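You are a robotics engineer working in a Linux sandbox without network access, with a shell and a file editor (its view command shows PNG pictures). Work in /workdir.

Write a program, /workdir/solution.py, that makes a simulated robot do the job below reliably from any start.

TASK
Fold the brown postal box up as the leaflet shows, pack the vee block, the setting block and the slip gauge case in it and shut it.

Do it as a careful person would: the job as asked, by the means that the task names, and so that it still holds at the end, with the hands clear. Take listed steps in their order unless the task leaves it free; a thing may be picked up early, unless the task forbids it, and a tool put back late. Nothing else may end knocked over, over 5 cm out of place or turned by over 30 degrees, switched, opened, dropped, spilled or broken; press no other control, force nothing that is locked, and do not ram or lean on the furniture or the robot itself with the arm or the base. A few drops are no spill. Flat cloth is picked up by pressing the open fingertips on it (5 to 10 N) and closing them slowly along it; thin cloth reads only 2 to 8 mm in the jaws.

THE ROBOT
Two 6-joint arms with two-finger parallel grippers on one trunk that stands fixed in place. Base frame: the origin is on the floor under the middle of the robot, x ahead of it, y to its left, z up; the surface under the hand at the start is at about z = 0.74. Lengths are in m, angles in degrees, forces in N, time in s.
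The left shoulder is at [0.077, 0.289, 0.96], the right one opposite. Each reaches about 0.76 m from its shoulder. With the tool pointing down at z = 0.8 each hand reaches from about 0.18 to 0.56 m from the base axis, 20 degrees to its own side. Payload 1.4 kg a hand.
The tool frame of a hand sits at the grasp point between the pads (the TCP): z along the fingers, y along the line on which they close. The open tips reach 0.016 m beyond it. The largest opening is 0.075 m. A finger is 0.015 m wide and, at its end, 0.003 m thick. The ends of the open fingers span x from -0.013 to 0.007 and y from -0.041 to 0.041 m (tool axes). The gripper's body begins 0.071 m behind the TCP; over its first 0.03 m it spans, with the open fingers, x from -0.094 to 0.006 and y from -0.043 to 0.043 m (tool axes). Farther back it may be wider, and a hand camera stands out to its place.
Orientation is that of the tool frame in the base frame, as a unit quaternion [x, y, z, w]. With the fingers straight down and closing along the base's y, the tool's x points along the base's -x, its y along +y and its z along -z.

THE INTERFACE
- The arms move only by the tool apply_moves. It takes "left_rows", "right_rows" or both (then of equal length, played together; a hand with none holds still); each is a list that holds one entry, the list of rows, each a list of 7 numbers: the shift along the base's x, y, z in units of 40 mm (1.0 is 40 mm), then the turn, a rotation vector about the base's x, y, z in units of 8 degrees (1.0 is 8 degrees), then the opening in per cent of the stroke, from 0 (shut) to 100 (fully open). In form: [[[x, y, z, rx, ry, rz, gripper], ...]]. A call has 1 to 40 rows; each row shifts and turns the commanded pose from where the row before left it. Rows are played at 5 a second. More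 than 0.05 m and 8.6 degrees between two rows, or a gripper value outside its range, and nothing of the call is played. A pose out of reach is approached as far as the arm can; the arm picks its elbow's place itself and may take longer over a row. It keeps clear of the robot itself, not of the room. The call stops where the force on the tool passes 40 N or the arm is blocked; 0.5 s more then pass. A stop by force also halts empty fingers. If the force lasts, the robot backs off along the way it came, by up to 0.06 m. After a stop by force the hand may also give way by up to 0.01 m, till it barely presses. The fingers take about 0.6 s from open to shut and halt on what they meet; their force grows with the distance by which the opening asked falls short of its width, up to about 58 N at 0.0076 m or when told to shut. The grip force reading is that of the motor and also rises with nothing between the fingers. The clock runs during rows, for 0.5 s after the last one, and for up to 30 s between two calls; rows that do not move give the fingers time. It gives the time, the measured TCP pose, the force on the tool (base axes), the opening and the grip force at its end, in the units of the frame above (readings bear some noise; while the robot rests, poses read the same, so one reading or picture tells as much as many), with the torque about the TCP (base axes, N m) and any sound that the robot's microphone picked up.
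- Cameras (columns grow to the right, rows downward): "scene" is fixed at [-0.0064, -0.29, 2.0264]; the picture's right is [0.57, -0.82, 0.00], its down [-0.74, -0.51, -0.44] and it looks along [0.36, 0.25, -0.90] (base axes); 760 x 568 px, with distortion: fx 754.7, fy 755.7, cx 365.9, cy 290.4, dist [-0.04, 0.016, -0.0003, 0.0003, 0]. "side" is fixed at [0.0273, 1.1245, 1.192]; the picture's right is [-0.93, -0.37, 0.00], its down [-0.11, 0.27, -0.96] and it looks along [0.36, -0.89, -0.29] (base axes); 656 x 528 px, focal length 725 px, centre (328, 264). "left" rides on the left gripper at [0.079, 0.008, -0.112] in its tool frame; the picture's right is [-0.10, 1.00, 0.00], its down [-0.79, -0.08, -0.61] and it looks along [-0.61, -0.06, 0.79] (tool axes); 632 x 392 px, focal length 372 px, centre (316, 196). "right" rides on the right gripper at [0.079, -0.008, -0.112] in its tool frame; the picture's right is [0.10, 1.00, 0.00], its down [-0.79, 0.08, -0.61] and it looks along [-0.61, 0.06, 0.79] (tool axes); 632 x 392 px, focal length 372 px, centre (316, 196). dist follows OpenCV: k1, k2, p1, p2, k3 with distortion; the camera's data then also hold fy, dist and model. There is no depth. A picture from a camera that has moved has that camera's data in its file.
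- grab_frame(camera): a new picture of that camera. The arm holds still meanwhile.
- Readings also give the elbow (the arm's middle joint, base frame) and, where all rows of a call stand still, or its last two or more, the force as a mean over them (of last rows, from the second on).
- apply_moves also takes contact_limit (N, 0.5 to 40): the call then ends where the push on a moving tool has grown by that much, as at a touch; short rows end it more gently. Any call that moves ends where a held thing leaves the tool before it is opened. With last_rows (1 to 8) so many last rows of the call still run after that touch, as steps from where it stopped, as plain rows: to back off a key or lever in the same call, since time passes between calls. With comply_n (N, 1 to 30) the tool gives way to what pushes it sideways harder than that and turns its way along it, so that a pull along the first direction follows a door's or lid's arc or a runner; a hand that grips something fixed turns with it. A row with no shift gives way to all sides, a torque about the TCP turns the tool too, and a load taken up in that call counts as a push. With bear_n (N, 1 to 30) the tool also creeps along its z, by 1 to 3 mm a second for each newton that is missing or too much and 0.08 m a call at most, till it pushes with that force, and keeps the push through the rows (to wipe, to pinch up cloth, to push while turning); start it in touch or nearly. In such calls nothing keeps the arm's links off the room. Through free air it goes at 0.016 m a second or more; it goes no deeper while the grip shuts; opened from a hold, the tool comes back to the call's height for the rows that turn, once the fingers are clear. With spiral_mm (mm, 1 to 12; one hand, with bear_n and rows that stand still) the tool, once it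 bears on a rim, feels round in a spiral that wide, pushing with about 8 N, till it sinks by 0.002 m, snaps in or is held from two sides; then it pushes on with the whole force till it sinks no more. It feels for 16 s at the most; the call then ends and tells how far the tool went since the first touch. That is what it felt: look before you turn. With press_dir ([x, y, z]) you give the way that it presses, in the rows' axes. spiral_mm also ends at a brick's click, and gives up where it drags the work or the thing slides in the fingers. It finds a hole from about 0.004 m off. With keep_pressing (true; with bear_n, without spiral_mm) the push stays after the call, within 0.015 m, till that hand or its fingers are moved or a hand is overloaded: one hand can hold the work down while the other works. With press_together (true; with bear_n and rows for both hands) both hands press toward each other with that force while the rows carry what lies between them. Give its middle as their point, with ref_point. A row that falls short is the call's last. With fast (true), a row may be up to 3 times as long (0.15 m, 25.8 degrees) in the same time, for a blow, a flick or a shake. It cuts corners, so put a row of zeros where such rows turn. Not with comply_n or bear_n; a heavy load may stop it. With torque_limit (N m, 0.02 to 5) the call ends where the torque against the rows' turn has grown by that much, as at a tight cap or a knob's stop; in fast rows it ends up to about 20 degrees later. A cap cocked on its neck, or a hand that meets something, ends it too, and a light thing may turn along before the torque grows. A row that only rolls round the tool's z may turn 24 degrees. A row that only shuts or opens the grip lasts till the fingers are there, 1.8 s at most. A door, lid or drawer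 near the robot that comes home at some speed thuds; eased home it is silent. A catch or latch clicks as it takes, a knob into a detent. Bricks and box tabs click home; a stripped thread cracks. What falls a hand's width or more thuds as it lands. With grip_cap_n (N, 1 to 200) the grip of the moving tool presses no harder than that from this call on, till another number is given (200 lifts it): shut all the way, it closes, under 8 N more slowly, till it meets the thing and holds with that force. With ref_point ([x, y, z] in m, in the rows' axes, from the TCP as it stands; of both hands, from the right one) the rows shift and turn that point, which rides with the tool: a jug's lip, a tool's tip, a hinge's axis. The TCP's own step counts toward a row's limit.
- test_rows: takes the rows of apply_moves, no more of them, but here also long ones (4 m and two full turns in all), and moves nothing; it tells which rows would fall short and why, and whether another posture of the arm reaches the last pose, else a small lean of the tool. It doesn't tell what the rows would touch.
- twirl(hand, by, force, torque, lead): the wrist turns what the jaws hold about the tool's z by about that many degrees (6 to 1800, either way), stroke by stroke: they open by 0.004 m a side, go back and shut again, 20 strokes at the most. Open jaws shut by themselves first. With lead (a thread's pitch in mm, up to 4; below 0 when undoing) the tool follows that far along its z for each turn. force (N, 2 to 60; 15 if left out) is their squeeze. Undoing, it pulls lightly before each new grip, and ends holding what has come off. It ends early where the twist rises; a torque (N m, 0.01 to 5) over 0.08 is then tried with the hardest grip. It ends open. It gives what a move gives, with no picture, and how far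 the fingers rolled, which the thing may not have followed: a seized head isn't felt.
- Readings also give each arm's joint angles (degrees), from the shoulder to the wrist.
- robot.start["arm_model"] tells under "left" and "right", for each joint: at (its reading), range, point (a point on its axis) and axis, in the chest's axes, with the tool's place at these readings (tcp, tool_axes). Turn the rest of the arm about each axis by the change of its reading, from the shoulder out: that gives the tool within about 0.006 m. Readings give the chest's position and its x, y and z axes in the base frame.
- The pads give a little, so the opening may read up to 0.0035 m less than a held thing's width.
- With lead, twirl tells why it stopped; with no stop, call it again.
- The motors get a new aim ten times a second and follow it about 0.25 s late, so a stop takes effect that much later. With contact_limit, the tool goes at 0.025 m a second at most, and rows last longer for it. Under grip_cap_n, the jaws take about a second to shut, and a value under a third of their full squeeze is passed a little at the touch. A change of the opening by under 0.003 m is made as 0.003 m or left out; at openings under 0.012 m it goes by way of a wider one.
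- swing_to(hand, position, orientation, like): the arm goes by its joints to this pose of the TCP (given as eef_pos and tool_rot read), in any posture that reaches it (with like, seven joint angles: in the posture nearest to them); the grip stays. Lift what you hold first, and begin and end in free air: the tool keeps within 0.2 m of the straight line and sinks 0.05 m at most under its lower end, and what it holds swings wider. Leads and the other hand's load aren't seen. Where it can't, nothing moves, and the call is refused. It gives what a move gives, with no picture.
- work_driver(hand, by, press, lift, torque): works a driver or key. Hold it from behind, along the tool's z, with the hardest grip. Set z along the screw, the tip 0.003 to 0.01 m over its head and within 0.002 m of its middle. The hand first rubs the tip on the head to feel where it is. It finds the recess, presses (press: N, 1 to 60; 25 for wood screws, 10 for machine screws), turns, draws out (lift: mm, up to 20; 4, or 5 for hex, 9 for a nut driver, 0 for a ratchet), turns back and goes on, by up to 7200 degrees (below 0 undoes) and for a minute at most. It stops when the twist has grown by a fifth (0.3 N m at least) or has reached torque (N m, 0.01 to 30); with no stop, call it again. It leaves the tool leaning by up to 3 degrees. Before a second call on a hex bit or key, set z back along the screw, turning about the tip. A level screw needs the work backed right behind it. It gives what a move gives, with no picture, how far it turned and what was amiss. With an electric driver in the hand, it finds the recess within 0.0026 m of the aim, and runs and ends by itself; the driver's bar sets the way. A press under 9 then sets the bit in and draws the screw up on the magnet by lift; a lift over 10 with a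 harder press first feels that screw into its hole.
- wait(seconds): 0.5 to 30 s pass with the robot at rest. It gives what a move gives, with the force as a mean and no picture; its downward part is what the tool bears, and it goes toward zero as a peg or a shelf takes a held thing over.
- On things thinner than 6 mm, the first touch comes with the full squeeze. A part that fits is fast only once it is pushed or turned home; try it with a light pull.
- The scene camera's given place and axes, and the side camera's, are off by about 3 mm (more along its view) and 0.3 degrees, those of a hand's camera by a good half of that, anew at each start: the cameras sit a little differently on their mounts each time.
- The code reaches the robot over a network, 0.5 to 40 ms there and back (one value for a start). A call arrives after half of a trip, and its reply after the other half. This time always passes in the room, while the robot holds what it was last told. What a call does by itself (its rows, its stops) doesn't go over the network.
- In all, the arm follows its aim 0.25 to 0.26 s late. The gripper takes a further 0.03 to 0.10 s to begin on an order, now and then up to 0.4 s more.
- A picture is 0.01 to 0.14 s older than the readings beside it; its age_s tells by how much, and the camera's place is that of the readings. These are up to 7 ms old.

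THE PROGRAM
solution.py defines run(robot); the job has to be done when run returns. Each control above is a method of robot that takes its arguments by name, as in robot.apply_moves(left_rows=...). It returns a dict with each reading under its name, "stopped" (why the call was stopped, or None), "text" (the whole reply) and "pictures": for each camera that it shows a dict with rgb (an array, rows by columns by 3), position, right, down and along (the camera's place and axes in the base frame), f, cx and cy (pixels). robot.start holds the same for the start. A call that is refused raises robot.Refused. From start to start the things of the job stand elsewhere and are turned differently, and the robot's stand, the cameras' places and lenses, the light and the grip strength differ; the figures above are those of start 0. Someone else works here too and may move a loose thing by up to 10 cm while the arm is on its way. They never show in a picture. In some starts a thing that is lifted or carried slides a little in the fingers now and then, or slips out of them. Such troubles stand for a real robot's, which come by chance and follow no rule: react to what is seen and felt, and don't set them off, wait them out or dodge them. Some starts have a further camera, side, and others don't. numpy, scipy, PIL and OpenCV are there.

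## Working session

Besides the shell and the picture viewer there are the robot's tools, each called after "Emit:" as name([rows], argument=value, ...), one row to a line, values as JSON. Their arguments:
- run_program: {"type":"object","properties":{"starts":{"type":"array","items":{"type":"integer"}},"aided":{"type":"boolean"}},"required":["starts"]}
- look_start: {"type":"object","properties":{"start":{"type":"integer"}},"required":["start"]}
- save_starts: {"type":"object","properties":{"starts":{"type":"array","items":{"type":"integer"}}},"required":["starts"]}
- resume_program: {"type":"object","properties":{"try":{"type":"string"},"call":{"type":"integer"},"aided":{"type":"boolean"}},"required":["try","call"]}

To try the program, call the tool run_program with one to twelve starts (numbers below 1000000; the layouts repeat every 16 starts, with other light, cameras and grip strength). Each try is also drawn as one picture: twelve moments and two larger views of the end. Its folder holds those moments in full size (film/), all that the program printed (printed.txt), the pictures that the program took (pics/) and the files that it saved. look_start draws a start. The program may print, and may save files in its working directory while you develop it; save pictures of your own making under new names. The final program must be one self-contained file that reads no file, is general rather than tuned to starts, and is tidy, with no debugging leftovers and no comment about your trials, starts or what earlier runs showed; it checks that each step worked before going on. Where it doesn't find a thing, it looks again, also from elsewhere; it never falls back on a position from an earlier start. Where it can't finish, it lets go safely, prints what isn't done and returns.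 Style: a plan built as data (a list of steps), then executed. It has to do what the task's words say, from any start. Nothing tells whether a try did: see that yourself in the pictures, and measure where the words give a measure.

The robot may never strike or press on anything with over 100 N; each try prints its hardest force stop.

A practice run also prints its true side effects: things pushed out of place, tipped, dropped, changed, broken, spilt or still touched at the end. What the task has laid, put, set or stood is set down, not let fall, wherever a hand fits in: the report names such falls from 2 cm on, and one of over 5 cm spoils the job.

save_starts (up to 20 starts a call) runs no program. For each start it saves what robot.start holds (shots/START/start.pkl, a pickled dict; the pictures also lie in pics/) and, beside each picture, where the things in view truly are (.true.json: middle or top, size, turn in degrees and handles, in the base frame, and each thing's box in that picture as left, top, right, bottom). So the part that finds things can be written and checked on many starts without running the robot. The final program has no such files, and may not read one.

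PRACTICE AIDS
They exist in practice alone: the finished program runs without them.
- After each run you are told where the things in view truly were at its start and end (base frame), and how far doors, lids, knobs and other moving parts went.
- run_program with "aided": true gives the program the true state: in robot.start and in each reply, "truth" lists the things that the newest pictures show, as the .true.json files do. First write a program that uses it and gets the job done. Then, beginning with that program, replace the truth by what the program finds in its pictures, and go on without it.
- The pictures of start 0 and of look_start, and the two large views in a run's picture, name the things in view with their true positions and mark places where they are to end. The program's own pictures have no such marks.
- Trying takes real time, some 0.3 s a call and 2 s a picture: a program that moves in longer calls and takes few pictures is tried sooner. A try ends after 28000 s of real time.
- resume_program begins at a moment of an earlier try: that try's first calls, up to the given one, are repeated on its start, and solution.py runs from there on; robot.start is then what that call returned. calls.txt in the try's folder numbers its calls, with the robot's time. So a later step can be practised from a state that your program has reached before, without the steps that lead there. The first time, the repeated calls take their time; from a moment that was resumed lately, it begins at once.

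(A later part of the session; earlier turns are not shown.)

```bash
cd /workdir && sed -n 300,378p dev/moves.py && sed -n 1,36p dev/motion.py
```

```text
            near[0].but(shift=45 * UP), *near, near[-1].but(note='settle'), at(3, 75, above=6), at(3, 75, above=0), at(3, 75, 16, -2.5),
            at(3, anchor + 0.25 * length, 16, -1.5, pace=0.25, pause=2), at(18, 0.95 * anchor + 0.4 * length, 15, -1.5, pace=0.6),
            over(95, pace=0.5), over(120, pace=0.2), *[over(angle, pace=0.4, pause=1) for angle in range(135, top, 15)], over(top, pause=8),
            over(top - 20), at(26, 70, 14, -2, pace=0.3, pause=2), at(18, 75, 14, -2.5), *clear, clear[-1].but(shift=45 * UP)]
    return variants(way, place=(-20, 0, 20), tilt=(-24, -12, 0, 12, 24), camera=(-1, 1))


def over(item, R):
    """A pose near one with these axes from which the camera sees an item steeply and whole."""
    excess = max(deg(math.asin(-R[2, 0])) - 20, 0)
    R = about(R[:, 1], excess) @ R
    return pose(item.size[2] / 2 * UP, R, 75).but(back=75 + 3 * excess, shift=(15 + 3 * excess) * R[:, 0] + (10 + excess / 2) * UP)


def hands_over(item, lying, goal, rise, skews=(0,)):
    """Take an item that lies at one frame and set it down at another, `rise` mm above the table on the way.
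    Jaws that close askew turn it square."""
    def way(camera, lean, turn, quarter, skew):
        R = Ry(camera * lean) @ hand_axes(-UP, (camera, 0, 0))
        low = pose((8 * R[0, 2], 0, 4 + 6 * abs(R[0, 2])), R, 0, squeeze=50)
        start, end = (lying[0] @ Rz(quarter + skew), lying[1]), (goal[0] @ Rz(turn), goal[1])
        swing, loose = unspin(end[0] @ start[0].T), min(item.size[0], item.size[1] + 3) + 7
        gate = end[1] + unit(start[1] - end[1]) * min(0.16, 0.8 * math.dist(start[1], end[1]))
        if end[1][2] > CARD / 2 and gate[1] > 0.07:
            gate = np.array([math.copysign(0.16, gate[0]), 0.07, 0])

        def high(share, place, **how):
            return low.but(shift=rise * UP, push=item.weight * UP, **how).within((spin(share * swing) @ start[0], place * [1, 1, 0]))
        above, beside = [loose + 3] * 2 if lying[1][2] > CARD / 2 else [75, 75 if skew else loose + 16]
        take = [over(item, R), low.but(above, shift=28 * UP, note='settle'), low.but(beside), low.but(pause=4, note='gripped')]
        leave = [low.but(push=-2 * UP, pace=0.5, pause=1, note='set_down'), low.but(loose, pause=3), low.but(loose, shift=80 * UP)]
        return 0.15 * abs(lean - 5) + 0.3 * abs(skew) + quarter / 30, [
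            *[key.within(start) for key in take], high(0, start[1], note='trim'), high(0.5, (start[1] + gate) / 2),
            high(1, gate, note='trim'), high(1, end[1], note='trim'), *[key.within(end) for key in leave]]
    return variants(way, camera=(-1, 1), lean=range(-25, 46, 5 if len(skews) == 1 else 10), turn=(0, 180),
                    quarter=range(0, 180, round(deg(item.period()))), skew=skews)


def packs(item, start):
    return hands_over(item, start, (np.eye(3), item.slot()), 48)


def nudges(item, start, turn, stroke, bearing):
    """Push an item along the table with the shut fingers; the push and the arm's bearing are turned so far from its length."""
    frame, face = (start[0] @ Rz(turn), start[1]), np.abs(Rz(turn)[:2, 0]) @ item.size[:2] / 2

    def way(heading, lean, roll):
        R = Rz(bearing - turn + heading) @ Ry(-lean) @ Rz(roll) @ DOWN
        balls = 1000 * ((FINGER_BALLS[:, :3] * [1, np.sign(R[0, 1]), 1] - TIP * UP) @ R.T + FINGER_BALLS[:, 3:] * [1, 0, -1])
        lead = max(map(tuple, balls[balls[:, 2] < item.size[2] - 10]))
        on = pose((-face - lead[0], 3 * R[1, 2] - lead[1], 11), R, 0)
        drag = item.weight * (np.array([0.4, 0, 0]) + np.array([0.7, 0, -2.2]) * max(-R[0, 2], 0))
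        return 0.1 * lean + 0.1 * lead[0], [key.within(frame) for key in (
            over(item, R), on.but(shift=(-9, 0, 35)), on.but(shift=(-10, 0, 10), note='settle'), on.but(shift=(-10, 0, 0)),
            on.but(pace=0.3), *[on.but(shift=(by, 0, 0), push=drag, pace=0.6, pause=1) for by in (4, stroke)],
            on.but(shift=(stroke - 8, 0, 4)), on.but(back=30, shift=(stroke - 8, 0, 45)))]
    return variants(way, heading=range(-32, 33, 8), lean=FAR_LEANS, roll=range(0, 360, 90))


def draws(shift, spot=(0, 30, 3), force=6, weight=1.5, headings=range(0, 360, 20), leans=(0, 20, 40)):
    """Press on a thing, by default the blank, with the shut fingers and draw it along the table."""
    pull = 0.44 * (force + weight) * unit(shift) - force * UP

    def way(heading, lean, roll):
        on = pose(spot, Rz(heading) @ Ry(-lean) @ Rz(roll) @ DOWN, 0)
        return 0.1 * lean, [
            on.but(shift=60 * UP), on.but(shift=8 * UP, note='settle'), on.but(shift=-2 * UP, pace=0.3), on.but(push=-force * UP),
            on.but(push=pull), on.but(shift=shift, push=pull, pace=0.6, pause=3), on.but(shift=shift, push=-force * UP),
            on.but(shift=shift), on.but(shift=shift + 60 * UP)]
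    return variants(way, heading=headings, lean=leans, roll=range(0, 360, 90))


def drags(item, start, shift):
    """Draw an item by its top; the frame at the start has its x along the arm."""
    return [(cost, [key.within(start) for key in (over(item, keys[0].R), *keys)])
            for cost, keys in draws(shift, (-7, 0, item.size[2] + 3), 8, item.weight, range(-16, 17, 8), FAR_LEANS)]


def shuts(angles):
from finding import *

LAG = rad([0.35, 1.1, 0.8, 0.7, 0.75, 0.65])
STIFFNESS = np.array([80.0, 80, 80, 10, 10, 10])
ROOMY = 16


class Key(NamedTuple):
    """A pose on a hand's way: the point between the fingertips, the tool's axes, and how to get there."""
    tip: np.ndarray
    R: np.ndarray
    opening: float
    push: np.ndarray = np.zeros(3)
    pace: float = 1.0
    pause: int = 0
    note: str = ''
    squeeze: float = 30.0

    def within(self, frame):
        R, t = frame
        return self._replace(tip=R @ self.tip + t, R=R @ self.R, push=R @ self.push)

    def but(self, opening=None, back=0.0, shift=(0, 0, 0), **changes):
        """A plain key near this one; lengths in mm."""
        return Key(self.tip + (np.array(shift) - back * self.R[:, 2]) / 1000, self.R,
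                   self.opening if opening is None else opening / 1000, **{'squeeze': self.squeeze, **changes})


# Where each hand waits, with its camera on the middle of the table.
LOOKOUTS = {'left': Key(np.array([0.31, 0.39, 0.96]), Rz(-72) @ Ry(-15) @ DOWN, STROKE),
            'right': Key(np.array([0.29, -0.30, 0.96]), Rz(66) @ Ry(-24) @ DOWN, STROKE)}


def columns(keys, *fields):
    return [np.array([getattr(key, field) for key in keys]) for field in fields]
```

```bash
cd /workdir && sed -n 19,470p dev/job.py
```

```text
class Packer(Body):
    """Keeps track of the box and the items, and brings them where the hands can work on them."""

    def __init__(self, robot):
        super().__init__(robot)
        self.leaflet, self.places, self.ready, self.attempts = None, {}, False, Counter()

    def pose(self):
        return self.world.x[self.world.at['box']].copy()

    def loose(self):
        return [name for name in ITEMS if self.places[name][3] == 0]

    def packed(self, name):
        """Whether an item lies in its own place in the box, clear of where the wings and the flap go."""
        corners = put(relative(frame_at(*self.places[name]), self.world.box()), ITEMS[name].corners())[:, :2]
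        return block_gaps(np.array(ITEMS[name].cell), 1000 * corners).max() == 0

    def gaze(self, hand, place, roll=0, distance=0.3):
        here = relative((np.eye(3), np.zeros(3)), self.world.box())
        options = gazes(np.r_[place, TABLE_Z], distance, roll)
        choice = self.choose([(cost, [key.within(here)]) for cost, (key,) in options], hands=[hand])
        if choice.room > 0:
            self.travel(hand, options[choice.index][1][0])
        return self.view(hand)

    def search(self, place):
        hand = 'left' if place[1] > 0.06 else 'right'
        self.park(other(hand))
        return self.gaze(hand, place, 30 * ((self.failures + 1) % 3 - 1))

    def survey(self):
        """Find the table, the leaflet, the blank and the items, and learn the arms' errors from views of the blank."""
        views = [self.view('scene', self.robot.start)] if self.reply is self.robot.start else []
        for hand in sorted(HANDS, key=lambda hand: -abs(self.measured(hand).tip[1])):
            self.park(hand)
        views += [self.view(camera) for camera in ('scene', *HANDS)]
        for view in views[-2:]:
            self.world.fit_mount(view)
        self.map_room(views)
        places = iter(SEARCH)
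        while (pose := find_blank(views, self.world.table)) is None:
            if (place := next(places, None)) is None:
                raise Trouble('the blank is not in sight')
            views.insert(0, self.search(place))
        self.world.reset(self.world.at['box'], pose, [0.008, 0.008, rad(3)])
        self.world.fit(views[-3:-2])
        self.park_both()
        for hand in HANDS:
            for roll in (-50, 50, 0):
                views.append(self.gaze(hand, self.pose()[:2], roll))
                self.world.fit(views[-1:])
            self.park(hand)
        self.map_room(views)
        self.inspect(self.state(), self.state())
        self.locate(*ITEMS)
        self.ready = True

    def map_room(self, views):
        for view in views:
            self.world.aim(view)
        self.world.table = find_table(views)
        self.bounds = outline([*self.world.table, *[foot + ELBOW_ROOM * Rz(a)[:2, 0] for foot in self.feet() for a in range(0, 360, 30)]])
        self.leaflet = find_leaflet(views, self.world.table)
        self.avoid(self.places)

    def avoid(self, names):
        """Keep the arms off the leaflet and these items."""
        self.blocks = {name: (*frame_at(*self.places[name]), ITEMS[name].bounds()) for name in names}
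        if self.leaflet:
            self.blocks['leaflet'] = self.leaflet

    def hide_leaflet(self, view):
        if self.leaflet:
            corners = block_corners(*self.leaflet)
            view.hide(np.linspace(corners[:, None], corners, 17).reshape(-1, 3))

    def spot_items(self, view):
        """Note where the view shows items, on the table or in the box, and tell which it shows."""
        def allowed(place):
            if self.leaflet:
                R, t, bounds = self.leaflet
                if block_gaps(bounds, (np.linspace([*place, TABLE_Z], [*place, 1], 12) - t) @ R).min() < 0.025:
                    return False
            return inside(self.world.table, place) > 0 or level(place)

        def level(place):
            return CARD * (inside(HULLS[0], relative(frame_at(*place, 0), self.world.box())[1][:2]) > 0)
        self.hide_leaflet(view)
        found = find_items(view, allowed, level, self.places)
        self.places.update(found)
        return set(found)

    def locate(self, *names):
        self.park_both()
        seen = self.spot_items(self.view('scene'))
        for place in [self.places[name][:2] for name in names if name in self.places and name not in seen] + SEARCH:
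            if seen >= set(names):
                break
            seen |= self.spot_items(self.search(place))
        self.avoid(self.places)
        self.park_both()
        if not seen >= set(names):
            raise Trouble(f'the {(set(names) - seen).pop()} is not in sight')

    def park_both(self):
        for hand in HANDS:
            self.park(hand)

    def box_view(self, camera):
        view = self.view(camera)
        for name, place in self.places.items():
            view.hide(put(frame_at(*place), 1.2 * ITEMS[name].corners()))
        self.hide_leaflet(view)
        return view

    def measure(self, before, after, lost):
        self.park_both()
        views = [self.box_view(camera) for camera in CAMERAS]
        state = measure_box(views, self.world.table, before, after, lost)
        self.world.doubt(state, 0.003, np.where(state != before, 5, 1)[3:])
        if self.world.fit(views, 0.08 + lost * min(0.04 * (self.failures + 1), 0.16)):
            return True
        self.world.doubt(np.r_[(state if lost else after)[:3], before[3:]], 0.003, 5)
        return False

    def level(self):
        """Press the empty tray down, in case it has come to rest on its lid. Tells whether that was done."""
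        ways = levels(self.world.angles())
        if 20 < self.world.angles()['back'] < 70 and len(self.loose()) == len(ITEMS):
            choice = self.choose(ways)
            if choice.room > 0:
                self.travel(choice.hand, ways[choice.index][1][0].within(self.world.box()))
                self.perform(choice.hand, ways[choice.index][1])
                return True
        return False

    def inspect(self, before, after):
        """Measure the box after work that was to take it from one state to another."""
        for lost in (False, True):
            if self.measure(before, after, lost) or (self.level() and self.measure(before, after, lost)):
                return
        raise Trouble('the box does not look as it should')

    def sight(self, hand, item=None):
        """Look from close by, and check that the box or the item is still where it was."""
        if item is None:
            self.world.doubt(self.state(), 0.002, 2)
            if not self.world.fit([self.box_view(hand)], 0.12 + 0.05 * self.failures):
                raise Trouble('the box has been moved')
            return
        was, period = self.places[item], ITEMS[item].period()
        if item not in self.spot_items(self.view(hand)):
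            raise Trouble(f'the {item} is gone from its place')
        now = self.places[item]
        now[2] -= period * round((now[2] - was[2]) / period)
        if math.dist(now[:2], was[:2]) > (0.035 if self.failures else 0.02) or abs(now[2] - was[2]) > rad(12):
            raise Trouble(f'the {item} has been moved')

    def work(self, ways, choice, item=None, outcome=None):
        """Hold the box if the choice asks for it, look, and do the thing; `ways` gives the options for the state as known."""
        if choice.room <= 0:
            raise Trouble('the hands have no room')
        hand, idle = choice.hand, other(choice.hand)
        if choice.hold:
            self.travel(idle, choice.hold[0].within(self.world.box()))
            self.perform(idle, choice.hold[1:])
        self.travel(hand, ways()[choice.index][1][0].within(self.world.box()))
        self.sight(hand, item)
        self.perform(hand, ways()[choice.index][1])
        if outcome is not None:
            self.world.x[:len(outcome)] = outcome
        self.park(hand)
        self.perform(idle, choice.hold[-2::-1])
        self.park(idle)

    def let_go(self):
        """Put back what is held, and take both hands clear."""
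        for hand in [hand for hand in (self.mover, other(self.mover)) if self.arms[hand].key is not LOOKOUTS[hand]]:
            if self.laden and self.arms[hand].opening > 0.03:
                here, taken = self.measured(hand), self.laden
                with suppress(Trouble):
                    self.follow(hand, [taken._replace(tip=np.r_[key.tip[:2], taken.tip[2] + 0.055], R=key.R) for key in (here, taken)])
                with suppress(Trouble):
                    q = self.joints(hand, [self.measured(hand).but(shift=-depth * UP) for depth in range(0, 70, 4)])[0]
                    self.play(hand, [(angles, 0) for angles in q], contact_limit=8)
            self.laden = None
            with suppress(Trouble):
                here = self.measured(hand).but(min(1000 * self.arms[hand].opening + 14, 75), pause=3)
                self.follow(hand, [here, here.but(back=30, shift=25 * UP)])
            with suppress(Trouble):
                self.park(hand)
        self.park_both()

    def state(self, pose=None, **creases):
        angles = {**self.world.angles(), **creases}
        return np.r_[self.pose() if pose is None else pose, rad([angles[name] for name in CREASES])]

    def strain(self, poses):
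        """How badly places suit the box: by overhang, and by nearness to the chest, the items and the leaflet."""
        def at(points):
            turned = (points[:, 0] + 1j * points[:, 1]) * np.exp(1j * poses[:, 2:])
            return np.stack([turned.real + poses[:, :1], turned.imag + poses[:, 1:2], points[:, 2] + 0 * turned.real], -1)
        corners = at(np.vstack(slabs((0, 0, 0), self.world.angles())))
        base, ears = (inside(self.world.table, at(SLABS[0] * scale)[..., :2]).min(1) for scale in (1, [1.3, 1.7, 1]))
        cost = 30 * ramp(base, 0.015, -0.07) + 6 * ramp(ears, 0.025, -0.06) + 20 * ramp(block_gaps(CHEST, corners).min(1), 0.005, 0)
        placed = fold(self.world.angles())
        edges = at(np.array([put(placed[NAMES[i]], point) for i, point in zip(EDGE_PANEL[::4], EDGE_POINT[::4])]) + TABLE_Z * UP)
        for name in self.loose():
            cost += 3 * ramp(np.linalg.norm(edges[..., :2] - self.places[name][:2], axis=-1).min(1), 0.085, 0.06)
        if self.leaflet:
            R, t, bounds = self.leaflet
            gap = block_gaps(bounds, (edges - t) @ R).min(1)
            cost += 3 * ramp(gap, 0.06, 0.025) + 30 * ramp(gap, 0.025, 0)
        return cost

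    def station(self, yaws, judge, heeded=ITEMS):
        """Bring the box where `judge` finds the hands room, turned near one of these yaws. Returns the choice there."""
        for moves in range(5):
            now, angles = self.pose(), self.world.angles()
            handles = [name for name in ('side-', 'side+') if angles[name] > 40] or [
                name for name in CREASES if 'ear' in name and angles[name] > 45]
            turn = min((rad(yaw) - wrap(now[2] - rad(45)) - rad(45) for yaw in yaws), key=abs) if handles else 0
            far = abs(turn) > rad(95)
            goal = now[2] + (turn / 2 if far else turn)
            poses = np.vstack([now, list(product(SPOT[0] + np.arange(-4, 9, 2) / 100, SPOT[1] + np.arange(-14, 13, 2) / 100,
                                                 goal + rad(np.arange(-32, 33, 8) if handles else [0])))])
            scale = np.array([0.02, 0.04, rad(7)])
            cost = np.abs((poses - [*SPOT, goal]) / scale).sum(1) + np.maximum(self.strain(poses), self.strain((poses + now) / 2))
            cost[0] += 99 if far else -3 - 3 * moves
            tried = []
            for i in cheapest(cost, poses / scale, 10):
                self.avoid(heeded if i == 0 else ())
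                choice = judge(frame_at(*poses[i]))
                worth = choice.merit + (0 if i else 3 + 5 * moves)
                tried.append((worth - cost[i] / 2, i, choice))
                if far or worth >= 100:
                    break
            _, i, choice = max(tried)
            self.avoid(self.places)
            if i == 0:
                return choice
            self.move_box(poses[i], handles)
        raise Trouble('the box finds no place to be worked on')

    def move_box(self, goal, handles):
        """Slide the box to a goal, or as far towards it as a hand can."""
        def by_grip(goal):
            return slides(self.world.angles(), handles, self.pose(), goal)

        def by_touch(goal):
            return draws(1000 * relative(frame_at(*goal), self.world.box())[1])
        now = self.pose()
        self.clear(np.linspace(now, goal, 12))
        self.avoid(self.loose())
        load = {name: relative(frame_at(*place), self.world.box()) for name, place in self.places.items() if place[3]}
        grips, touches = [(by_grip, goal), (by_grip, (now + goal) / 2)], [(by_touch, np.r_[goal[:2], now[2]])]
        for how, goal in grips * bool(handles) + touches * (not load):
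            choice = self.choose(how(goal))
            if choice.room > 0:
                break
        before, after = self.state(), self.state(goal)
        self.work(partial(how, goal), choice, outcome=after)
        for name, (R, t) in load.items():
            self.places[name] = np.r_[put(self.world.box(), t)[:2], goal[2] + unspin(R)[2], CARD]
        self.avoid(self.places)
        self.inspect(before, after)

    def distances(self, sweep, points, names=NAMES):
        """How far points on the table are from the box at any of these places."""
        placed = fold({**self.world.angles(), **ajar(0)})
        points = np.insert(points, 2, TABLE_Z, -1)
        return np.min([panel_gaps(placed, (points - t) @ R, names) for R, t in (frame_at(*pose) for pose in sweep)], axis=0)

    def clear(self, sweep):
        """Set aside the items that the box would come near."""
        later = [(*SPOT, yaw) for yaw in rad(np.arange(-60, 31, 15))]

        def gap(name, poses):
            return self.distances(poses, block_corners(*self.blocks[name])[:, :2]).min()
        for moved in range(8):
            self.locate(*self.loose())
            near = [name for name in self.loose() if gap(name, sweep[2:]) < min(0.03 - 0.003 * moved, gap(name, sweep[:1]))]
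            if not near:
                return
            try:
                self.set_aside(min(near, key=lambda name: self.places[name][1]), sweep, later, 9)
            except Trouble:
                self.let_go()
        raise Trouble('the items stay in the way')

    def burdens(self, name, points, sweep, later, need):
        """How badly places suit an item, and at what height it has to be carried to each."""
        start = self.places[name][:2]
        others = np.array([place[:2] for key, place in self.places.items() if key != name])
        between = np.linspace(start + 0 * points, points, 9)[1:]
        passing = np.linalg.norm(between[..., None, :] - others, axis=-1).min(-1)
        crossing, by_lid = (self.distances([self.pose()], between, names).min(0) for names in (NAMES, ['back', 'lid']))
        way, edge = np.linalg.norm(points - start, axis=1), inside(self.world.table, points)
        left, right = cdist(self.feet(), points)
        reach = right - 0.3 * np.maximum(right - left, 0)
        cost = (need * ramp(reach, 0.49, 0.78) + 99 * ramp(reach, 0.66, 0.8) + 6 * ramp(edge, 0.075, 0.04) + 99 * (edge < 0.045)
                + 45 * ramp(self.distances(sweep, points), 0.09, 0) + 12 * ramp(self.distances(later, points), 0.1, 0)
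                + 30 * ramp(passing[-1], 0.1, 0.04) + 4 * ramp(passing.min(0), 0.08, 0.05) + 10 * ramp(crossing, 0.03, 0)
                + 99 * ramp(by_lid, 0.045, 0.02) * (self.world.angles()['back'] > 7) + way / 0.08 + 2 * self.failures * ramp(way, 0.06, 0))
        if self.leaflet:
            R, t, bounds = self.leaflet
            above = np.concatenate([np.insert(between, 2, TABLE_Z + height, -1) for height in (0, 0.12)])
            cost += 40 * ramp(block_gaps(bounds, (above - t) @ R).min(0), 0.1, 0.02)
        return cost, np.select([crossing < 0.03, passing.min(0) < 0.078], [48, 33], 8)

    def shifts(self, name, *wishes):
        """Better places for an item, the best first, each with the ways to carry it there, or else to draw or push it."""
        def local(pose):
            return relative(frame_at(*pose), self.world.box())

        def by_grip(goal, rise):
            return hands_over(ITEMS[name], local(self.places[name]), local(goal), rise, (0, -18, 18))

        def by_touch(goal, foot):
            start = (*self.places[name][:2], bearing(place[:2] - foot))
            return drags(ITEMS[name], local(start), 1000 * relative(frame_at(*goal, 0), frame_at(*start))[1])

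        def by_push(turn, stroke, foot):
            return nudges(ITEMS[name], local(self.places[name]), turn, stroke, deg(bearing(place[:2] - foot) - place[2]))
        place, grid = self.places[name], GROUND[::4, 60::4].reshape(-1, 3)[:, :2]
        feet = sorted(self.feet(), key=partial(math.dist, place[:2] - [0, 0.1]))
        for foot in feet:
            points = grid[np.abs(np.linalg.norm(grid - foot, axis=1) - 0.47) < 0.18]
            cost, rise = self.burdens(name, points, *wishes)
            for i, towards in product(cheapest(cost, points / 0.03, 8), (self.feet()[1], foot)):
                if cost[i] < 99:
                    yield points[i], partial(by_grip, (*points[i], bearing(points[i] - towards)), rise[i])
        turns, strokes = np.array([(0, 0), *product(range(0, 360, 15), (35, 70, 110))]).T
        points = place[:2] + np.c_[np.cos(place[2] + rad(turns)), np.sin(place[2] + rad(turns))] * strokes[:, None] / 1000
        cost, rise = self.burdens(name, points, *wishes)
        gain = (cost[0] - cost) * (rise < 40)
        for i, foot in product(np.argsort(-gain)[:min(np.sum(gain > 0), 12 * (self.failures % 5 < 3))], feet):
            yield points[i], partial(by_touch, points[i], foot)
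        gain *= 1 - 0.5 * np.abs(np.sin(rad(2 * turns)))
        for i, foot in product(np.argsort(-gain)[:np.sum(gain > 0)], feet):
            if cdist([points[i], place[:2] - 0.035 * unit(points[i] - place[:2])], [foot]).max() < 0.75:
                yield points[i], partial(by_push, turns[i], strokes[i], foot)

    def set_aside(self, name, sweep, later, need):
        """Get an item clear of the box's sweeps and of the other items, and within easy reach as far as there is need."""
        self.avoid(set(self.places) - {name})
        for goal, ways in self.shifts(name, sweep, later, need):
            choice = self.choose(ways(), touch=())
            if choice.room >= 2:
                self.work(ways, choice, name)
                self.places[name][:2] = goal
                return self.inspect(self.state(), self.state())
        raise Trouble(f'the {name} is out of reach')


class Survey(NamedTuple):
    what: str
    leaves: dict = {}
    relies: tuple = ()
    tries: int = 3
    vital: bool = True

    def done(self, packer):
        return packer.ready

    def do(self, packer):
        packer.survey()


class Fold(NamedTuple):
    """Work on creases: how, with the box turned how, held where, the angles that it leaves, and those that it must."""
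    what: str
    ways: Callable
    yaws: tuple
    pin: Callable
    leaves: dict
    needs: Callable
    lying: dict = {}
    relies: tuple = ()
    tries: int = 8
    vital: bool = True

    def done(self, packer):
        return self.needs(packer.world.angles())

    def do(self, packer):
        def ways():
            return self.ways(packer.world.angles())
        holds = self.pin and self.pin()
        choice = packer.station(self.yaws, lambda frame: packer.choose(ways(), holds, frame=frame, angles=self.lying))
        before, after = packer.state(), packer.state(**self.leaves)
        packer.work(ways, choice, outcome=after)
        packer.inspect(before, after)


class Lock(Fold):
    def done(self, packer):
        return packer.attempts[self.what] >= (1 if packer.heard.count('click') >= 2 else 4) and super().done(packer)


class Fetch(NamedTuple):
    what: str
    name: str
    leaves: dict = {}
    relies: tuple = ()
    tries: int = 8
    vital: bool = False

    def done(self, packer):
        return math.dist(packer.places[self.name][:2], packer.feet()[1]) < 0.685

    def do(self, packer):
        packer.locate(self.name)
        packer.set_aside(self.name, [packer.pose()], [(*SPOT, rad(PACKING_YAW))], 45)
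        packer.locate(self.name)


class Pack(NamedTuple):
    what: str
    name: str
    leaves: dict = {}
    relies: tuple = ()
    tries: int = 14
    vital: bool = True

    def done(self, packer):
        return packer.packed(self.name)

    def do(self, packer):
        def ways():
            return packs(ITEMS[self.name], relative(frame_at(*packer.places[self.name]), packer.world.box()))

        def judge(frame):
            return min(packer.choose(options, frame=frame, angles=ajar(0), touch=touch) for options, touch in (
                (shuts(packer.world.angles()), NAMES), (packs(ITEMS['slip gauge case'], relative(frame_at(*HANDY), frame)), ())))
        if len(packer.loose()) == len(ITEMS) and not packer.failures:
            packer.station([PACKING_YAW], judge, ())
        packer.locate(self.name)
        for heeded in (ITEMS, packer.loose()):
            packer.avoid(set(heeded) - {self.name})
            choice = packer.choose(ways(), touch=() if self.name in packer.loose() else NAMES)
            if choice.room >= 3:
                break
        else:
            return packer.set_aside(self.name, [packer.pose()], [packer.pose()], 45)
        packer.work(ways, choice, self.name)
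        packer.places[self.name] = np.r_[put(packer.world.box(), ITEMS[self.name].slot())[:2], packer.pose()[2], CARD]
        packer.inspect(packer.state(), packer.state())
        packer.locate(self.name)
```

```bash
cd /workdir && sed -n 36,260p dev/motion.py; sed -n 520,570p dev/job.py; grep -n "FAR_LEANS" dev/*.py | head
```

```text
class Arm:
    def __init__(self, name, start):
        self.name = name
        self.chain = Chain(start['arm_model'][name], np.array(start['chest position']))
        self.read(start)
        self.forget()

    def read(self, reply):
        coarse = rad(np.array(reply[self.name + '_joint angles'])[self.chain.used])
        J = self.chain.jacobian(coarse)[:3]
        miss = np.array(reply[self.name + '_eef_pos']) - self.chain.forward(coarse)[0]
        self.q = coarse + J.T @ np.linalg.solve(J @ J.T + 0.01 * np.eye(3), miss)
        self.opening = reply[self.name + '_gripper_width']

    def forget(self):
        """Take the measured pose for the commanded one."""
        self.goal, self.command, self.grip = self.q, self.chain.forward(self.q)[:2], self.opening
        self.lag, self.key, self.unsure = np.zeros(6), None, True

    def astray(self):
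        """Whether, in free air, the robot's command may differ from the one reckoned here."""
        (p, R), (wanted_p, wanted_R) = self.chain.forward(self.q)[:2], self.chain.forward(self.goal)[:2]
        return self.unsure or math.dist(p, wanted_p) > 0.01 or np.linalg.norm(unspin(R @ wanted_R.T)) > rad(3)

    def friction(self, q):
        p, R, points, axes = self.chain.forward(q)
        masses = np.vstack([points[2:], p + R @ [-0.04, 0, -0.09]]) - points[1]
        load = [12.5, 7.25, 2.25, 4, 6] @ np.cross(masses, UP) @ axes[1]
        return LAG * [1, 0.55 + abs(load) / 14, 1, 1, 1, 1]

    def row(self, q, opening, longest):
        """The row that brings the joints to q in spite of their friction."""
        self.lag = np.clip(self.lag + (q - self.goal) / rad(0.2), -1, 1) if (q != self.goal).any() else self.lag
        p, R = self.chain.forward(np.clip(q + self.lag * self.friction(q), *(self.chain.limits + [0.02, -0.02]).T))[:2]
        shift, turn = p - self.command[0], deg(unspin(R @ self.command[1].T))
        shift *= min(1, longest * 0.049 / (np.linalg.norm(shift) + 1e-12))
        turn *= min(1, longest * 8.5 / (np.linalg.norm(turn) + 1e-12))
        self.goal, self.grip = q, opening
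        self.command = (self.command[0] + shift, spin(rad(turn)) @ self.command[1])
        return [*(shift / 0.04).tolist(), *(turn / 8).tolist(), float(np.clip(opening / STROKE * 100, 0, 100))]


class Body:
    """Moves the arms to true poses, allowing for the errors of their readings and the softness of their joints."""

    def __init__(self, robot):
        self.robot = robot
        self.arms = {hand: Arm(hand, robot.start) for hand in HANDS}
        self.world = World({hand: arm.chain for hand, arm in self.arms.items()})
        self.casts, self.blocks, self.bounds = {}, {}, None
        self.reply, self.laden, self.heard, self.offset = robot.start, None, '', np.zeros(3)
        self.mover, self.failures = HANDS[0], 0

    def take(self, reply):
        self.reply = reply
        self.heard += ' '.join(re.findall(r'heard:.*', reply['text']))
        for arm in self.arms.values():
            arm.read(reply)

    def view(self, camera, reply=None):
        reply, arm = reply or self.robot.grab_frame(camera=camera), self.arms.get(camera)
        view = View(camera, reply['pictures'][camera], arm and arm.q, self.casts.get(camera))
        self.casts[camera] = view.cast
        self.world.aim(view)
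        view.hide(block_corners(np.eye(3), 0, CHEST))
        for hand in HANDS:
            for solid in arm_solids(self.balls(hand), 0.002 if hand == camera else 0.012):
                view.hide(solid)
        return view

    def feet(self):
        return [self.arms[hand].chain.foot[:2] for hand in HANDS]

    def key_at(self, hand, q):
        p, R = self.world.arm(hand, q)[:2]
        return Key(p + TIP * R[:, 2], R, self.arms[hand].grip)

    def measured(self, hand):
        return self.key_at(hand, self.arms[hand].q)

    def wanted(self, hand):
        return self.arms[hand].key or self.key_at(hand, self.arms[hand].goal)

    def readings(self, hand, tip, R):
        """The joint readings at true poses, and how far each lies beyond the arm's length."""
        turn, shift = self.world.foot(hand)
        true, over = self.arms[hand].chain.inverse((tip - TIP * R[..., 2] - shift) @ turn, turn.T @ R)
        q = true
        for _ in range(3):
            q = true - self.world.joint_error(hand, q)
        return q, over

    def solve(self, hand, tip, R, push=None):
        """Joint angles to ask for, and by how many degrees or mm they keep within the arm's range."""
        chain = self.arms[hand].chain
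        asked, over = self.readings(hand, tip, R)
        if push is not None:
            points, axes = self.world.arm(hand, asked)[2:]
            moments = np.cross(tip[..., None, :] - points, push[..., None, :])
            asked = asked + (moments * axes).sum(-1) / STIFFNESS
        margin = deg(np.minimum(asked - chain.limits[:, 0], chain.limits[:, 1] - asked)) - [0, 0, 18, 0, 0, 0]
        return asked, np.minimum(margin.min(-1) - 2, -over * np.where(over > 0, 200, 1000))

    def joints(self, hand, keys):
        return self.solve(hand, *columns(keys, 'tip', 'R', 'push'))

    def balls(self, hand, q=None, opening=None):
        arm = self.arms[hand]
        q, opening = (arm.q, arm.opening) if q is None else (q, opening)
        return arm_balls(arm.chain, self.world.arm(hand, q), opening)

    def told_balls(self, hand, q, opening):
        """The arm as the robot's own guard against collisions sees it."""
        chain = self.arms[hand].chain
        return arm_balls(chain, chain.forward(q), opening)

    def claim(self, hand):
        """The room that an arm takes now."""
        return np.stack([self.balls(hand), self.told_balls(hand, self.arms[hand].goal, self.arms[hand].grip)])

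    def gaps(self, hand, asked, opening, partner=None, centres=None, box=None, touch=None):
        """Room to spare, in mm, for each row of joint angles. The fingers may meet the panels in `touch`."""
        told = self.told_balls(hand, asked, opening)
        centres = self.balls(hand, asked, opening) if centres is None else centres
        column = self.arms[hand].chain.foot + [[0, 0, 0.8], [0, 0, 1.0]]
        (Rb, tb), placed = box or (self.world.box(), fold(self.world.angles()))
        far = BALL_DEPTH > (0 if touch is None else 0.05)
        apart, radii = centres[:, far], RADII[far]
        gaps = {'table': apart[..., 2] - radii - TABLE_Z + 0.002,
                'box': panel_gaps(placed, (apart - tb) @ Rb) - radii + 0.004,
                'chest': np.minimum(block_gaps(CHEST, told) - 0.021, block_gaps(CHEST, centres) - 0.005) - RADII,
                'shoulder': (block_gaps(column, told) - RADII)[:, :HAND_COUNT] - 0.075,
                'upper arm': np.linalg.norm(told[:, HAND_COUNT - 1, None] - told[:, -2:], axis=-1) - 0.085}
        if touch is not None:
            near = ~far & (BALL_DEPTH > 0.005)
            others = [name for name in NAMES if name not in touch]
            gaps['fingers'] = 3 * (panel_gaps(placed, (centres[:, near] - tb) @ Rb, others) - RADII[near])
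            low = centres[..., 2] < TABLE_Z + 0.008
            gaps['edge'] = np.where(low, inside(self.world.table, centres[..., :2]) - 0.004, 1)
        if self.bounds is not None:
            gaps['walls'] = inside(self.bounds, centres[:, COARSE, :2]) - RADII[COARSE] + ROOMY / 1000
        for name, (R, t, bounds) in self.blocks.items():
            gap = block_gaps(bounds, (centres - t) @ R) - RADII
            gaps[name] = gap - 0.012 if name == 'leaflet' else 2 * gap
        if partner is not None:
            gaps['other arm'] = arm_gaps(centres, told, partner)[:, None]
        return {name: 1000 * gap.min(-1) for name, gap in gaps.items()}

    def play(self, hand, way, **options):
        """Play rows of (joint angles, opening)."""
        arm, idle, self.mover = self.arms[hand], self.arms[other(hand)], hand
        while way:
            rows = [arm.row(*step, 3 if 'fast' in options else 1) for step in way[:40]]
            self.take(self.robot.apply_moves(**{hand + '_rows': [rows]}, **options))
            stopped, held = self.reply['stopped'] or '', idle.key
            if stopped:
                arm.forget()
                idle.forget()
                if self.laden or 'left the tool' not in stopped:
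                    raise Trouble(stopped)
                if held:
                    self.follow(idle.name, [held])
            elif 'out of reach' in self.reply['text']:
                arm.forget()
                raise Trouble(f'the {hand} hand fell short')
            row = re.search(r'row (\d+)', stopped)
            way = way[max(1, int(row[1])) if row else 40:]

    def follow(self, hand, keys):
        """Go through keys on straight lines."""
        rows = [self.wanted(hand)]
        for b in keys:
            a = rows[-1]
            turn = unspin(b.R @ a.R.T)
            count = math.ceil(max(math.dist(a.tip, b.tip) / 0.012, deg(np.linalg.norm(turn)) / 5.5,
                                  math.dist(a.push, b.push) / 3, 0.01) / b.pace)
            rows += [Key(a.tip + s * (b.tip - a.tip), spin(s * turn) @ a.R, *(x + s * (y - x) for x, y in zip(a[2:4], b[2:4])))
                     for s in np.arange(1, count) / count] + [b] * (1 + b.pause)
        q, margin = self.joints(hand, rows[1:])
        if margin.min() < -2:
            raise Trouble(f'out of reach of the {hand} hand')
        self.play(hand, [(angles, key.opening) for angles, key in zip(q, rows[1:])], grip_cap_n=keys[-1].squeeze)
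        self.arms[hand].key = keys[-1]

    def settle(self, hand):
        """Nudge the joints that friction holds off their goals."""
        arm = self.arms[hand]
        for _ in range(2):
            if np.linalg.norm(self.measured(hand).tip - self.key_at(hand, arm.goal).tip) < 0.0015:
                break
            miss = arm.goal - arm.q
            grow = np.where(miss * arm.lag > 0, np.minimum(np.abs(miss) / arm.friction(arm.q), 1), 0)
            arm.lag = np.where(np.abs(miss) > rad(0.12), np.sign(miss) * (1 + grow), 0)
            self.play(hand, [(arm.goal, arm.grip)] * 2)

    def trim(self, hand):
        """Make up for the sag under a load."""
        goal, shift = self.wanted(hand), np.zeros(3)
        for _ in range(3):
            miss = goal.tip - self.offset - self.measured(hand).tip
            if np.linalg.norm(miss) < 0.003:
                break
            shift += 0.8 * miss
            self.follow(hand, [goal._replace(tip=goal.tip + shift, pause=1)])
        self.offset = self.offset + shift

    def feel(self, hand):
        """Take over where the edge that a finger pushes on has turned out to be."""
        way = unit(self.wanted(hand).push * [1, 1, 0])
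        self.offset = way * np.clip((self.measured(hand).tip - self.wanted(hand).tip) @ way, -0.008, 0.008)

    def borne(self, hand):
        if self.measured(hand).tip[2] < self.wanted(hand).tip[2] - 0.011:
            raise Trouble('the fingers missed the wall')

    def pinched(self, hand):
        if not 0.0007 < self.arms[hand].opening < 0.012:
            raise Trouble('the fingers did not close on the card')

    def doubled(self, hand):
        if self.arms[hand].opening > 0.027 or self.measured(hand).tip[2] > self.wanted(hand).tip[2] + 0.018:
            raise Trouble('the inner wall did not come down')

    Fold('bend the back up', partial(rocks, 'back', 60), (15,), None, {'back': 20}, lambda a: a['back'] > 7),
    Fold('raise the back and the lid', hoists, (18,), PIN_FRONT, {'back': 42, 'lid': 4}, lambda a: a['back'] + a['lid'] > 30),
    *LID,
    *[Pack(f'pack the {name}', name) for name in ITEMS],
    Fold('shut the lid', shuts, (PACKING_YAW,), None, {'back': 87, 'lid': 96, 'flap': 84},
         lambda a: a['back'] > 78 and a['back'] + a['lid'] > 171, ajar(0), LID),
]


def attempt(packer, step):
    troubles = Trouble, packer.robot.Refused
    packer.failures = packer.attempts[step.what]
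    packer.attempts[step.what] += 1
    before = {name: packer.world.angles()[name] for name in step.leaves}
    try:
        step.do(packer)
    except troubles as trouble:
        print(f'{step.what}: {trouble}')
        with suppress(*troubles):
            packer.let_go()
            if packer.ready:
                packer.inspect(packer.state(**before), packer.state(**step.leaves))


def execute(packer, plan):
    """Do each step until it is seen to be done; before a new try, mend what it relies on. Returns the steps that are left."""
    for i, step in enumerate(plan):
        while not step.done(packer) and packer.attempts[step.what] < step.tries:
            if packer.attempts[step.what]:
                execute(packer, step.relies)
            attempt(packer, step)
        if step.vital and not step.done(packer):
            return plan[i:]
    return []


def run(robot):
    for step in execute(Packer(robot), PLAN):
        print('not done:', step.what)
dev/moves.py:3:FAR_LEANS = (10, 30, 45, 55, 62)
dev/moves.py:356:    return variants(way, heading=range(-32, 33, 8), lean=FAR_LEANS, roll=range(0, 360, 90))
dev/moves.py:375:            for cost, keys in draws(shift, (-7, 0, item.size[2] + 3), 8, item.weight, range(-16, 17, 8), FAR_LEANS)]
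```

```bash
cd /workdir && sed -n 296,325p runs/165_start114/calls.txt | cut -c1-260; grep -n "ITEMS = " -A8 dev/model.py; cat dev/sol.sh; cat dev/xp.py | head -120
```

```text
296 708.9 s apply_moves
297 709.8 s apply_moves
298 710.7 s apply_moves
299 718.6 s apply_moves
300 722.0 s apply_moves
301 722.0 s grab_frame
302 722.0 s grab_frame
303 722.0 s grab_frame
304 723.2 s grab_frame
305 723.9 s grab_frame
306 730.3 s apply_moves
307 730.3 s grab_frame
308 733.5 s apply_moves
309 734.4 s apply_moves
310 735.3 s apply_moves
311 739.8 s apply_moves
312 742.4 s apply_moves
313 743.4 s apply_moves
314 744.6 s apply_moves
315 745.3 s swing_to
316 746.3 s apply_moves
317 747.4 s apply_moves
318 748.1 s swing_to
319 749.2 s apply_moves
320 751.0 s apply_moves
321 752.1 s apply_moves
322 753.2 s apply_moves
323 754.0 s swing_to
324 755.1 s apply_moves
325 756.3 s apply_moves
68:ITEMS = {'vee block': Item((45, 40, 25), 2.5, 'steel', -1, ((7, -55), (72, 12)), ((-14, 25), (0, 10), (14, 25))),
69-         'setting block': Item((60, 40, 20), 3.0, 'steel', 1, ((-72, -55), (11, 12))),
70-         'slip gauge case': Item((72, 44, 22), 1.5, 'wood', 0, ((-72, 9), (72, 72)))}
71-LEAFLET = np.array([[-0.21, 0, -0.02], [0.21, 0.3, 0]])
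72-LEAFLET_LEAN = 60
73-
74-
75-def on_blank(points):
76-    points = np.array(points, float) / 1000
#!/bin/bash
cat > /workdir/solution.py <<F
import sys; sys.path[:0]=['/workdir/dev','/workdir']
from xp import *
$2
def run(robot): go(robot, $1)
F
"""development harness: logging subclass of Packer; AIDED uses the truth for the box"""
from job import *
import job, pickle, time
np.set_printoptions(precision=1,suppress=True,linewidth=200)
TN={'left side':'side-','right side':'side+','left back ear':'back ear-','right back ear':'back ear+','left front ear':'front ear-','right front ear':'front ear+','back wall':'back','front wall':'front','lid':'lid','lid flap':'flap','wall top':'top','inner wall':'inner','left lid wing':'wing-','right lid wing':'wing+'}
SH={'side-':'s-','side+':'s+','front ear-':'fe-','front ear+':'fe+','back ear-':'be-','back ear+':'be+','front':'fr','top':'tp','inner':'in','back':'bk','lid':'lid','flap':'fl','wing-':'w-','wing+':'w+'}
FINE=[]; FILM=[]
def tangles(T): return {TN[t['name'][17:]]:t['now'] for t in T if t['name'][17:] in TN}
def tthing(T,n='brown postal box'):
    b=[t for t in T if t['name']==n]
    return np.array([*b[0]['centre'][:2],rad(b[0]['yaw']+90*(n=='vee block'))]) if b else None
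def ints(a): return '('+','.join('%.0f'%x for x in a).replace('-0,','0,')+')'
def overlay(W,v):
    W.aim(v); pts,px,n,sw,free=W.edges(v); im=(255*(v.rgb[...,::-1]/255.)**.7).astype(np.uint8)
    for (x,y),f in zip(px,free): cv2.circle(im,(int(round(x)),int(round(y))),1,(255,0,0) if f else (0,0,255),-1)
    return im
def push(arm):
    p,R,points,axes=arm.chain.forward(arm.q)
    return np.linalg.lstsq(np.cross(axes,p+TIP*R[:,2]-points)/STIFFNESS[:,None],arm.goal-arm.q,rcond=None)[0]
def _restore(c,d):
    c.__dict__.update(d)
    if 'ahead' not in d: c.old=True; c.ahead=c.inverse(c.foot+[.32,0,.8],DOWN)[0]
Chain.__setstate__=_restore
def world(chains,x,P,table):
    """a World from saved x, P, also of the old model"""
    W=World(chains); W.table=table; T=np.eye(len(x))
    for h in HANDS:
        if getattr(chains[h],'old',0): f=W.at[h+' foot'].start; T[f:f+3,W.at[h+' joints']]=chains[h].jacobian(chains[h].ahead)[:3]
    W.x,W.P=T@x,T@P@T.T; return W
def log(*a):
    with open('log.txt','a') as f: print(*a,file=f)
job.print=lambda *a:log(*[re.sub(r' \(the readings are.*|the force on the tool passed its ','',str(x)) for x in a])
class X(Packer):
    n=0; mock=False; aided=False; detail=(); step=''; index=0
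    def __init__(s,robot):
        super().__init__(robot); s.T={}; s.shown={}; s.t0=time.time(); s.batch=[]; s.peak=0
    def note(s,reply):
        for t in reply.get('truth') or []: s.T[t['name']]=t
    @property
    def truth(s): return list(s.T.values())
    def take(s,reply):
        super().take(reply); s.note(reply); s.peak=max([s.peak]+[np.linalg.norm(reply[h+'_ft_force']) for h in HANDS])
        for l in reply.get('text','').split('\n'):
            if l.strip() and not s.mock and not ('passed its limit' in l) and not l.startswith(('left joints','right joints','stops so','head pan','left_','right_','t:','chest','truth')): log('  TEXT',l[:200])
    def view(s,c,reply=None):
        reply=reply or s.robot.grab_frame(camera=c); s.note(reply); v=super().view(c,reply); s.n+=1; v.n=s.n
        if not s.mock:
            p=dict(reply['pictures'][c]); p['rgb']=cv2.imencode('.png',p['rgb'])[1]
            pickle.dump(dict(name=c,pic=p,q=v.q,cast=v.cast,clear=np.packbits(v.clear>0),truth=s.truth,x=s.world.x.copy(),P=s.world.P.copy(),step=s.step,t=s.reply['t']),open(f'v{s.n:03d}.pk','wb'))
        return v
    def true_state(s):
        x=s.state(**tangles(s.truth)); b=tthing(s.truth)
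        if b is not None: b[2]=x[2]+wrap(b[2]-x[2]); x[:3]=b
        return x
    def diff(s,a,b,least=1.5):
        Rb=Rz(deg(b[2])); d=a-b
        return 'box%s'%ints([*(Rb.T@[*d[:2],0])[:2]*1000,deg(d[2])]),[k for k in SH if abs(deg(d[3+CREASES.index(k)]))>least]
    def st(s,tag,*hs):
        Rb,tb=s.world.box(); A=tangles(s.truth); ch=[k for k in SH if k in A and abs(A[k]-s.shown.get(k,0))>1.5]; s.shown.update({k:A[k] for k in ch})
        log(tag,*[f"{h[0]} d{ints(Rb.T@(s.measured(h).tip-s.wanted(h).tip)*1000)} F{ints(Rb.T@push(s.arms[h]))} g{s.arms[h].opening*1000:.0f}/{s.reply[h+'_finger_force']:.0f} a{ints(deg(Rb.T@unspin(s.measured(h).R@s.wanted(h).R.T)))}"+(" R"+ints(Rb.T@s.reply[h+"_ft_force"]) if np.linalg.norm(s.reply[h+"_ft_force"])>18 else "") for h in hs],s.diff(s.true_state(),s.state())[0],' '.join(f'{SH[k]}={A[k]:.0f}' for k in ch if k not in FINE),*[f'{A[k]:.1f}' for k in FINE],*([ints(10*on_panel('inner',A,38.6)[0][1:])] if 'inner' in FINE else []))
    def play(s,hand,way,**o):
        f0=np.array(s.reply[hand+'_ft_force']); Rb,tb=s.world.box(); loc=lambda k:ints(Rb.T@(k.tip-tb)*1000); a=loc(s.measured(hand))
        try: super().play(hand,way,**o)
        except Trouble as e:
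            m=re.search(r'row (\d+)',str(e)); r=min(int(m[1]),len(way))-1 if m else 0
            log('    STOP',hand[0],'rows',len(way),'fast'*('fast' in o),a,'->',loc(s.measured(hand)),'cmd',loc(s.key_at(hand,way[r][0])),'F0',ints(Rb.T@f0),'F',ints(Rb.T@s.reply[hand+'_ft_force']),'q',ints(deg(s.arms[hand].q)),'g%.0f'%(1000*s.arms[hand].opening)); raise
    def follow(s,hand,keys):
        if not any(d in s.step for d in s.detail): return super().follow(hand,keys)
        for k in keys: super().follow(hand,[k]); FILM and s.view(other(hand)); s.st('   '+ints(relative((k.R,k.tip),s.world.box())[1]*1000),hand)
    def work(s,ways,choice,item=None,outcome=None):
        k=ways()[choice.index][1][1] if choice.index is not None else None
        log('  %s %s%s room %.0f merit %.0f #%s'%(getattr(ways,'func',ways).__qualname__.replace('.<locals>','').replace('Packer.',''),choice.hand,'' if not item else ' '+item,choice.room,choice.merit,choice.index),ints([*s.pose()[:2]*1000,deg(s.pose()[2])]))
        super().work(ways,choice,item,outcome)
        if item and not s.mock and 'by_' in str(ways): s.view('scene'); log('    ',ints(ways.args[:2]) if 'push' in str(ways) else '',ints(s.places[item][:3]*[1000,1000,57.3]),'->',ints(tthing(s.truth,item)*[1000,1000,57.3]) if s.T else '')
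        if s.mock and item and 'push' in str(ways):
            t=s.T[item]; t['centre']=list(np.array(t['centre'])+Rz(deg(s.places[item][2])+ways.args[0]+np.random.normal(0,10))[:,0]*ways.args[1]/1000*np.random.uniform(.6,1.1)); t['yaw']+=np.random.normal(0,20); log('    ',ints(ways.args[:2]),ints(np.array(t['centre'])*1000))
        elif s.mock and item and 'touch' in str(ways):
            t=s.T[item]; c=np.array(t['centre']); c[:2]+=(ways.args[0]-c[:2])*np.random.uniform(.5,1); t['centre']=list(c); t['yaw']+=np.random.normal(0,15); log('    ',ints(c*1000))
        elif s.mock and item:
            K=ways()[choice.index][1]; F=s.world.box(); a,b=K[1].within(F),K[-1].within(F); t=s.T[item]; dy=deg(unspin(b.R@a.R.T)[2])
            t['centre']=list(b.tip+Rz(dy)@(np.array(t['centre'])-a.tip)); t['yaw']=deg(bearing(b.R[:,1]))+90*(item!='vee block'); log('    ',ints(a.tip[:2]*1000),'->',ints(b.tip[:2]*1000))
    def sight(s,hand,item=None):
        a=relative((np.eye(3),s.measured(hand).tip),s.world.box())[1]; was=s.places.get(item)
        if not s.mock: super().sight(hand,item)
        d=(relative((np.eye(3),s.measured(hand).tip),s.world.box())[1]-a)*1000 if not item else (s.places[item]-was)[:3]*[1000,1000,57]
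        if abs(d).max()>2.5: log('    sight v%d corr'%s.n,ints(d))
    def inspect(s,before,after):
        n=s.n; x,P=s.world.x.copy(),s.world.P.copy()
        if s.mock: s.world.reset(slice(0,17),after,[.001,.001]+[.01]*15); return
        try: super().inspect(before,after)
        finally: pickle.dump(dict(views=list(range(n+1,s.n+1)),before=before,after=after,x=x,P=P,table=s.world.table,leaflet=s.leaflet,chains=s.world.chains,true=s.true_state(),est=s.state(),step=s.step,places=s.places),open(f'i{n+1:03d}.pk','wb'))
        t=s.true_state(); e=s.state(); bx,ch=s.diff(np.r_[e[:3],t[3:]],np.r_[after[:3],getattr(s,'was',before)[3:]],3); s.was=t; eb,ec=s.diff(e,t,5); g=lambda x,k:deg(x[3+CREASES.index(k)])
        ec=[k for k in ec if before[3+CREASES.index(k)]!=after[3+CREASES.index(k)] or (abs(g(e,k)-g(t,k))>14 and k not in ('top','inner'))]
        log('    => i%d'%(n+1),bx,*[f'{SH[k]}={g(t,k):.0f}' for k in ch],'peak %.0f'%s.peak,*(['| err',*[f'{SH[k]}{g(e,k)-g(t,k):+.0f}' for k in ec]] if ec else [])); s.peak=0
    def spot_items(s,view):
        if not s.mock:
            r=super().spot_items(view)
            for n in r:
                if s.places[n][3] and n in s.step: R,t=relative(frame_at(*s.places[n]),s.world.box()); log('    lies at',ints([*t[:2]*1000,deg(unspin(R)[2])]),'v%d'%s.n)
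            return r
        s.places.update({n:np.r_[tthing(s.truth,n),CARD*(math.dist(tthing(s.truth,n)[:2],s.pose()[:2])<.07)] for n in ITEMS}); return set(ITEMS)
    def save(s):
        pickle.dump({k:v for k,v in s.__dict__.items() if k not in ('robot','reply','view')},open('state_%02d.pk'%s.index,'wb'))
_attempt=job.attempt
def attempt(b,step):
    W=[s.what for s in PLAN]; i=W.index(step.what) if step.what in W else b.index; b.step,b.index=step.what,i
    log('%d %s  t=%.1f call=%d real=%.0f'%(i,step.what,b.reply['t'],b.robot.count,time.time()-b.t0))
    if not b.attempts[step.what] and step.what in W: b.calls=b.robot.count; b.save()
    _attempt(b,step)
job.attempt=attempt
class Counted:
    def __init__(s,r): s.r=r; s.count=0; s.start=r.start; s.Refused=r.Refused
    def __getattr__(s,k):
        def f(**a): s.count+=1; return getattr(s.r,k)(**a)
        return f
def go(robot,aided=False,resume=None,last=99,detail=(),plan=None,tries=None):
    plan=[s._replace(tries=tries or s.tries) for s in plan or PLAN]
    if isinstance(resume,list): resume=min(resume,key=lambda r:abs(float(re.search(r'(?m)^%d .* t=(\S+)'%r[1],open('/workdir/runs/%s/log.txt'%r[0]).read())[1])-robot.start['t']))
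    if resume:
        S=pickle.load(open('/workdir/shots/15/start.pkl','rb'))
```

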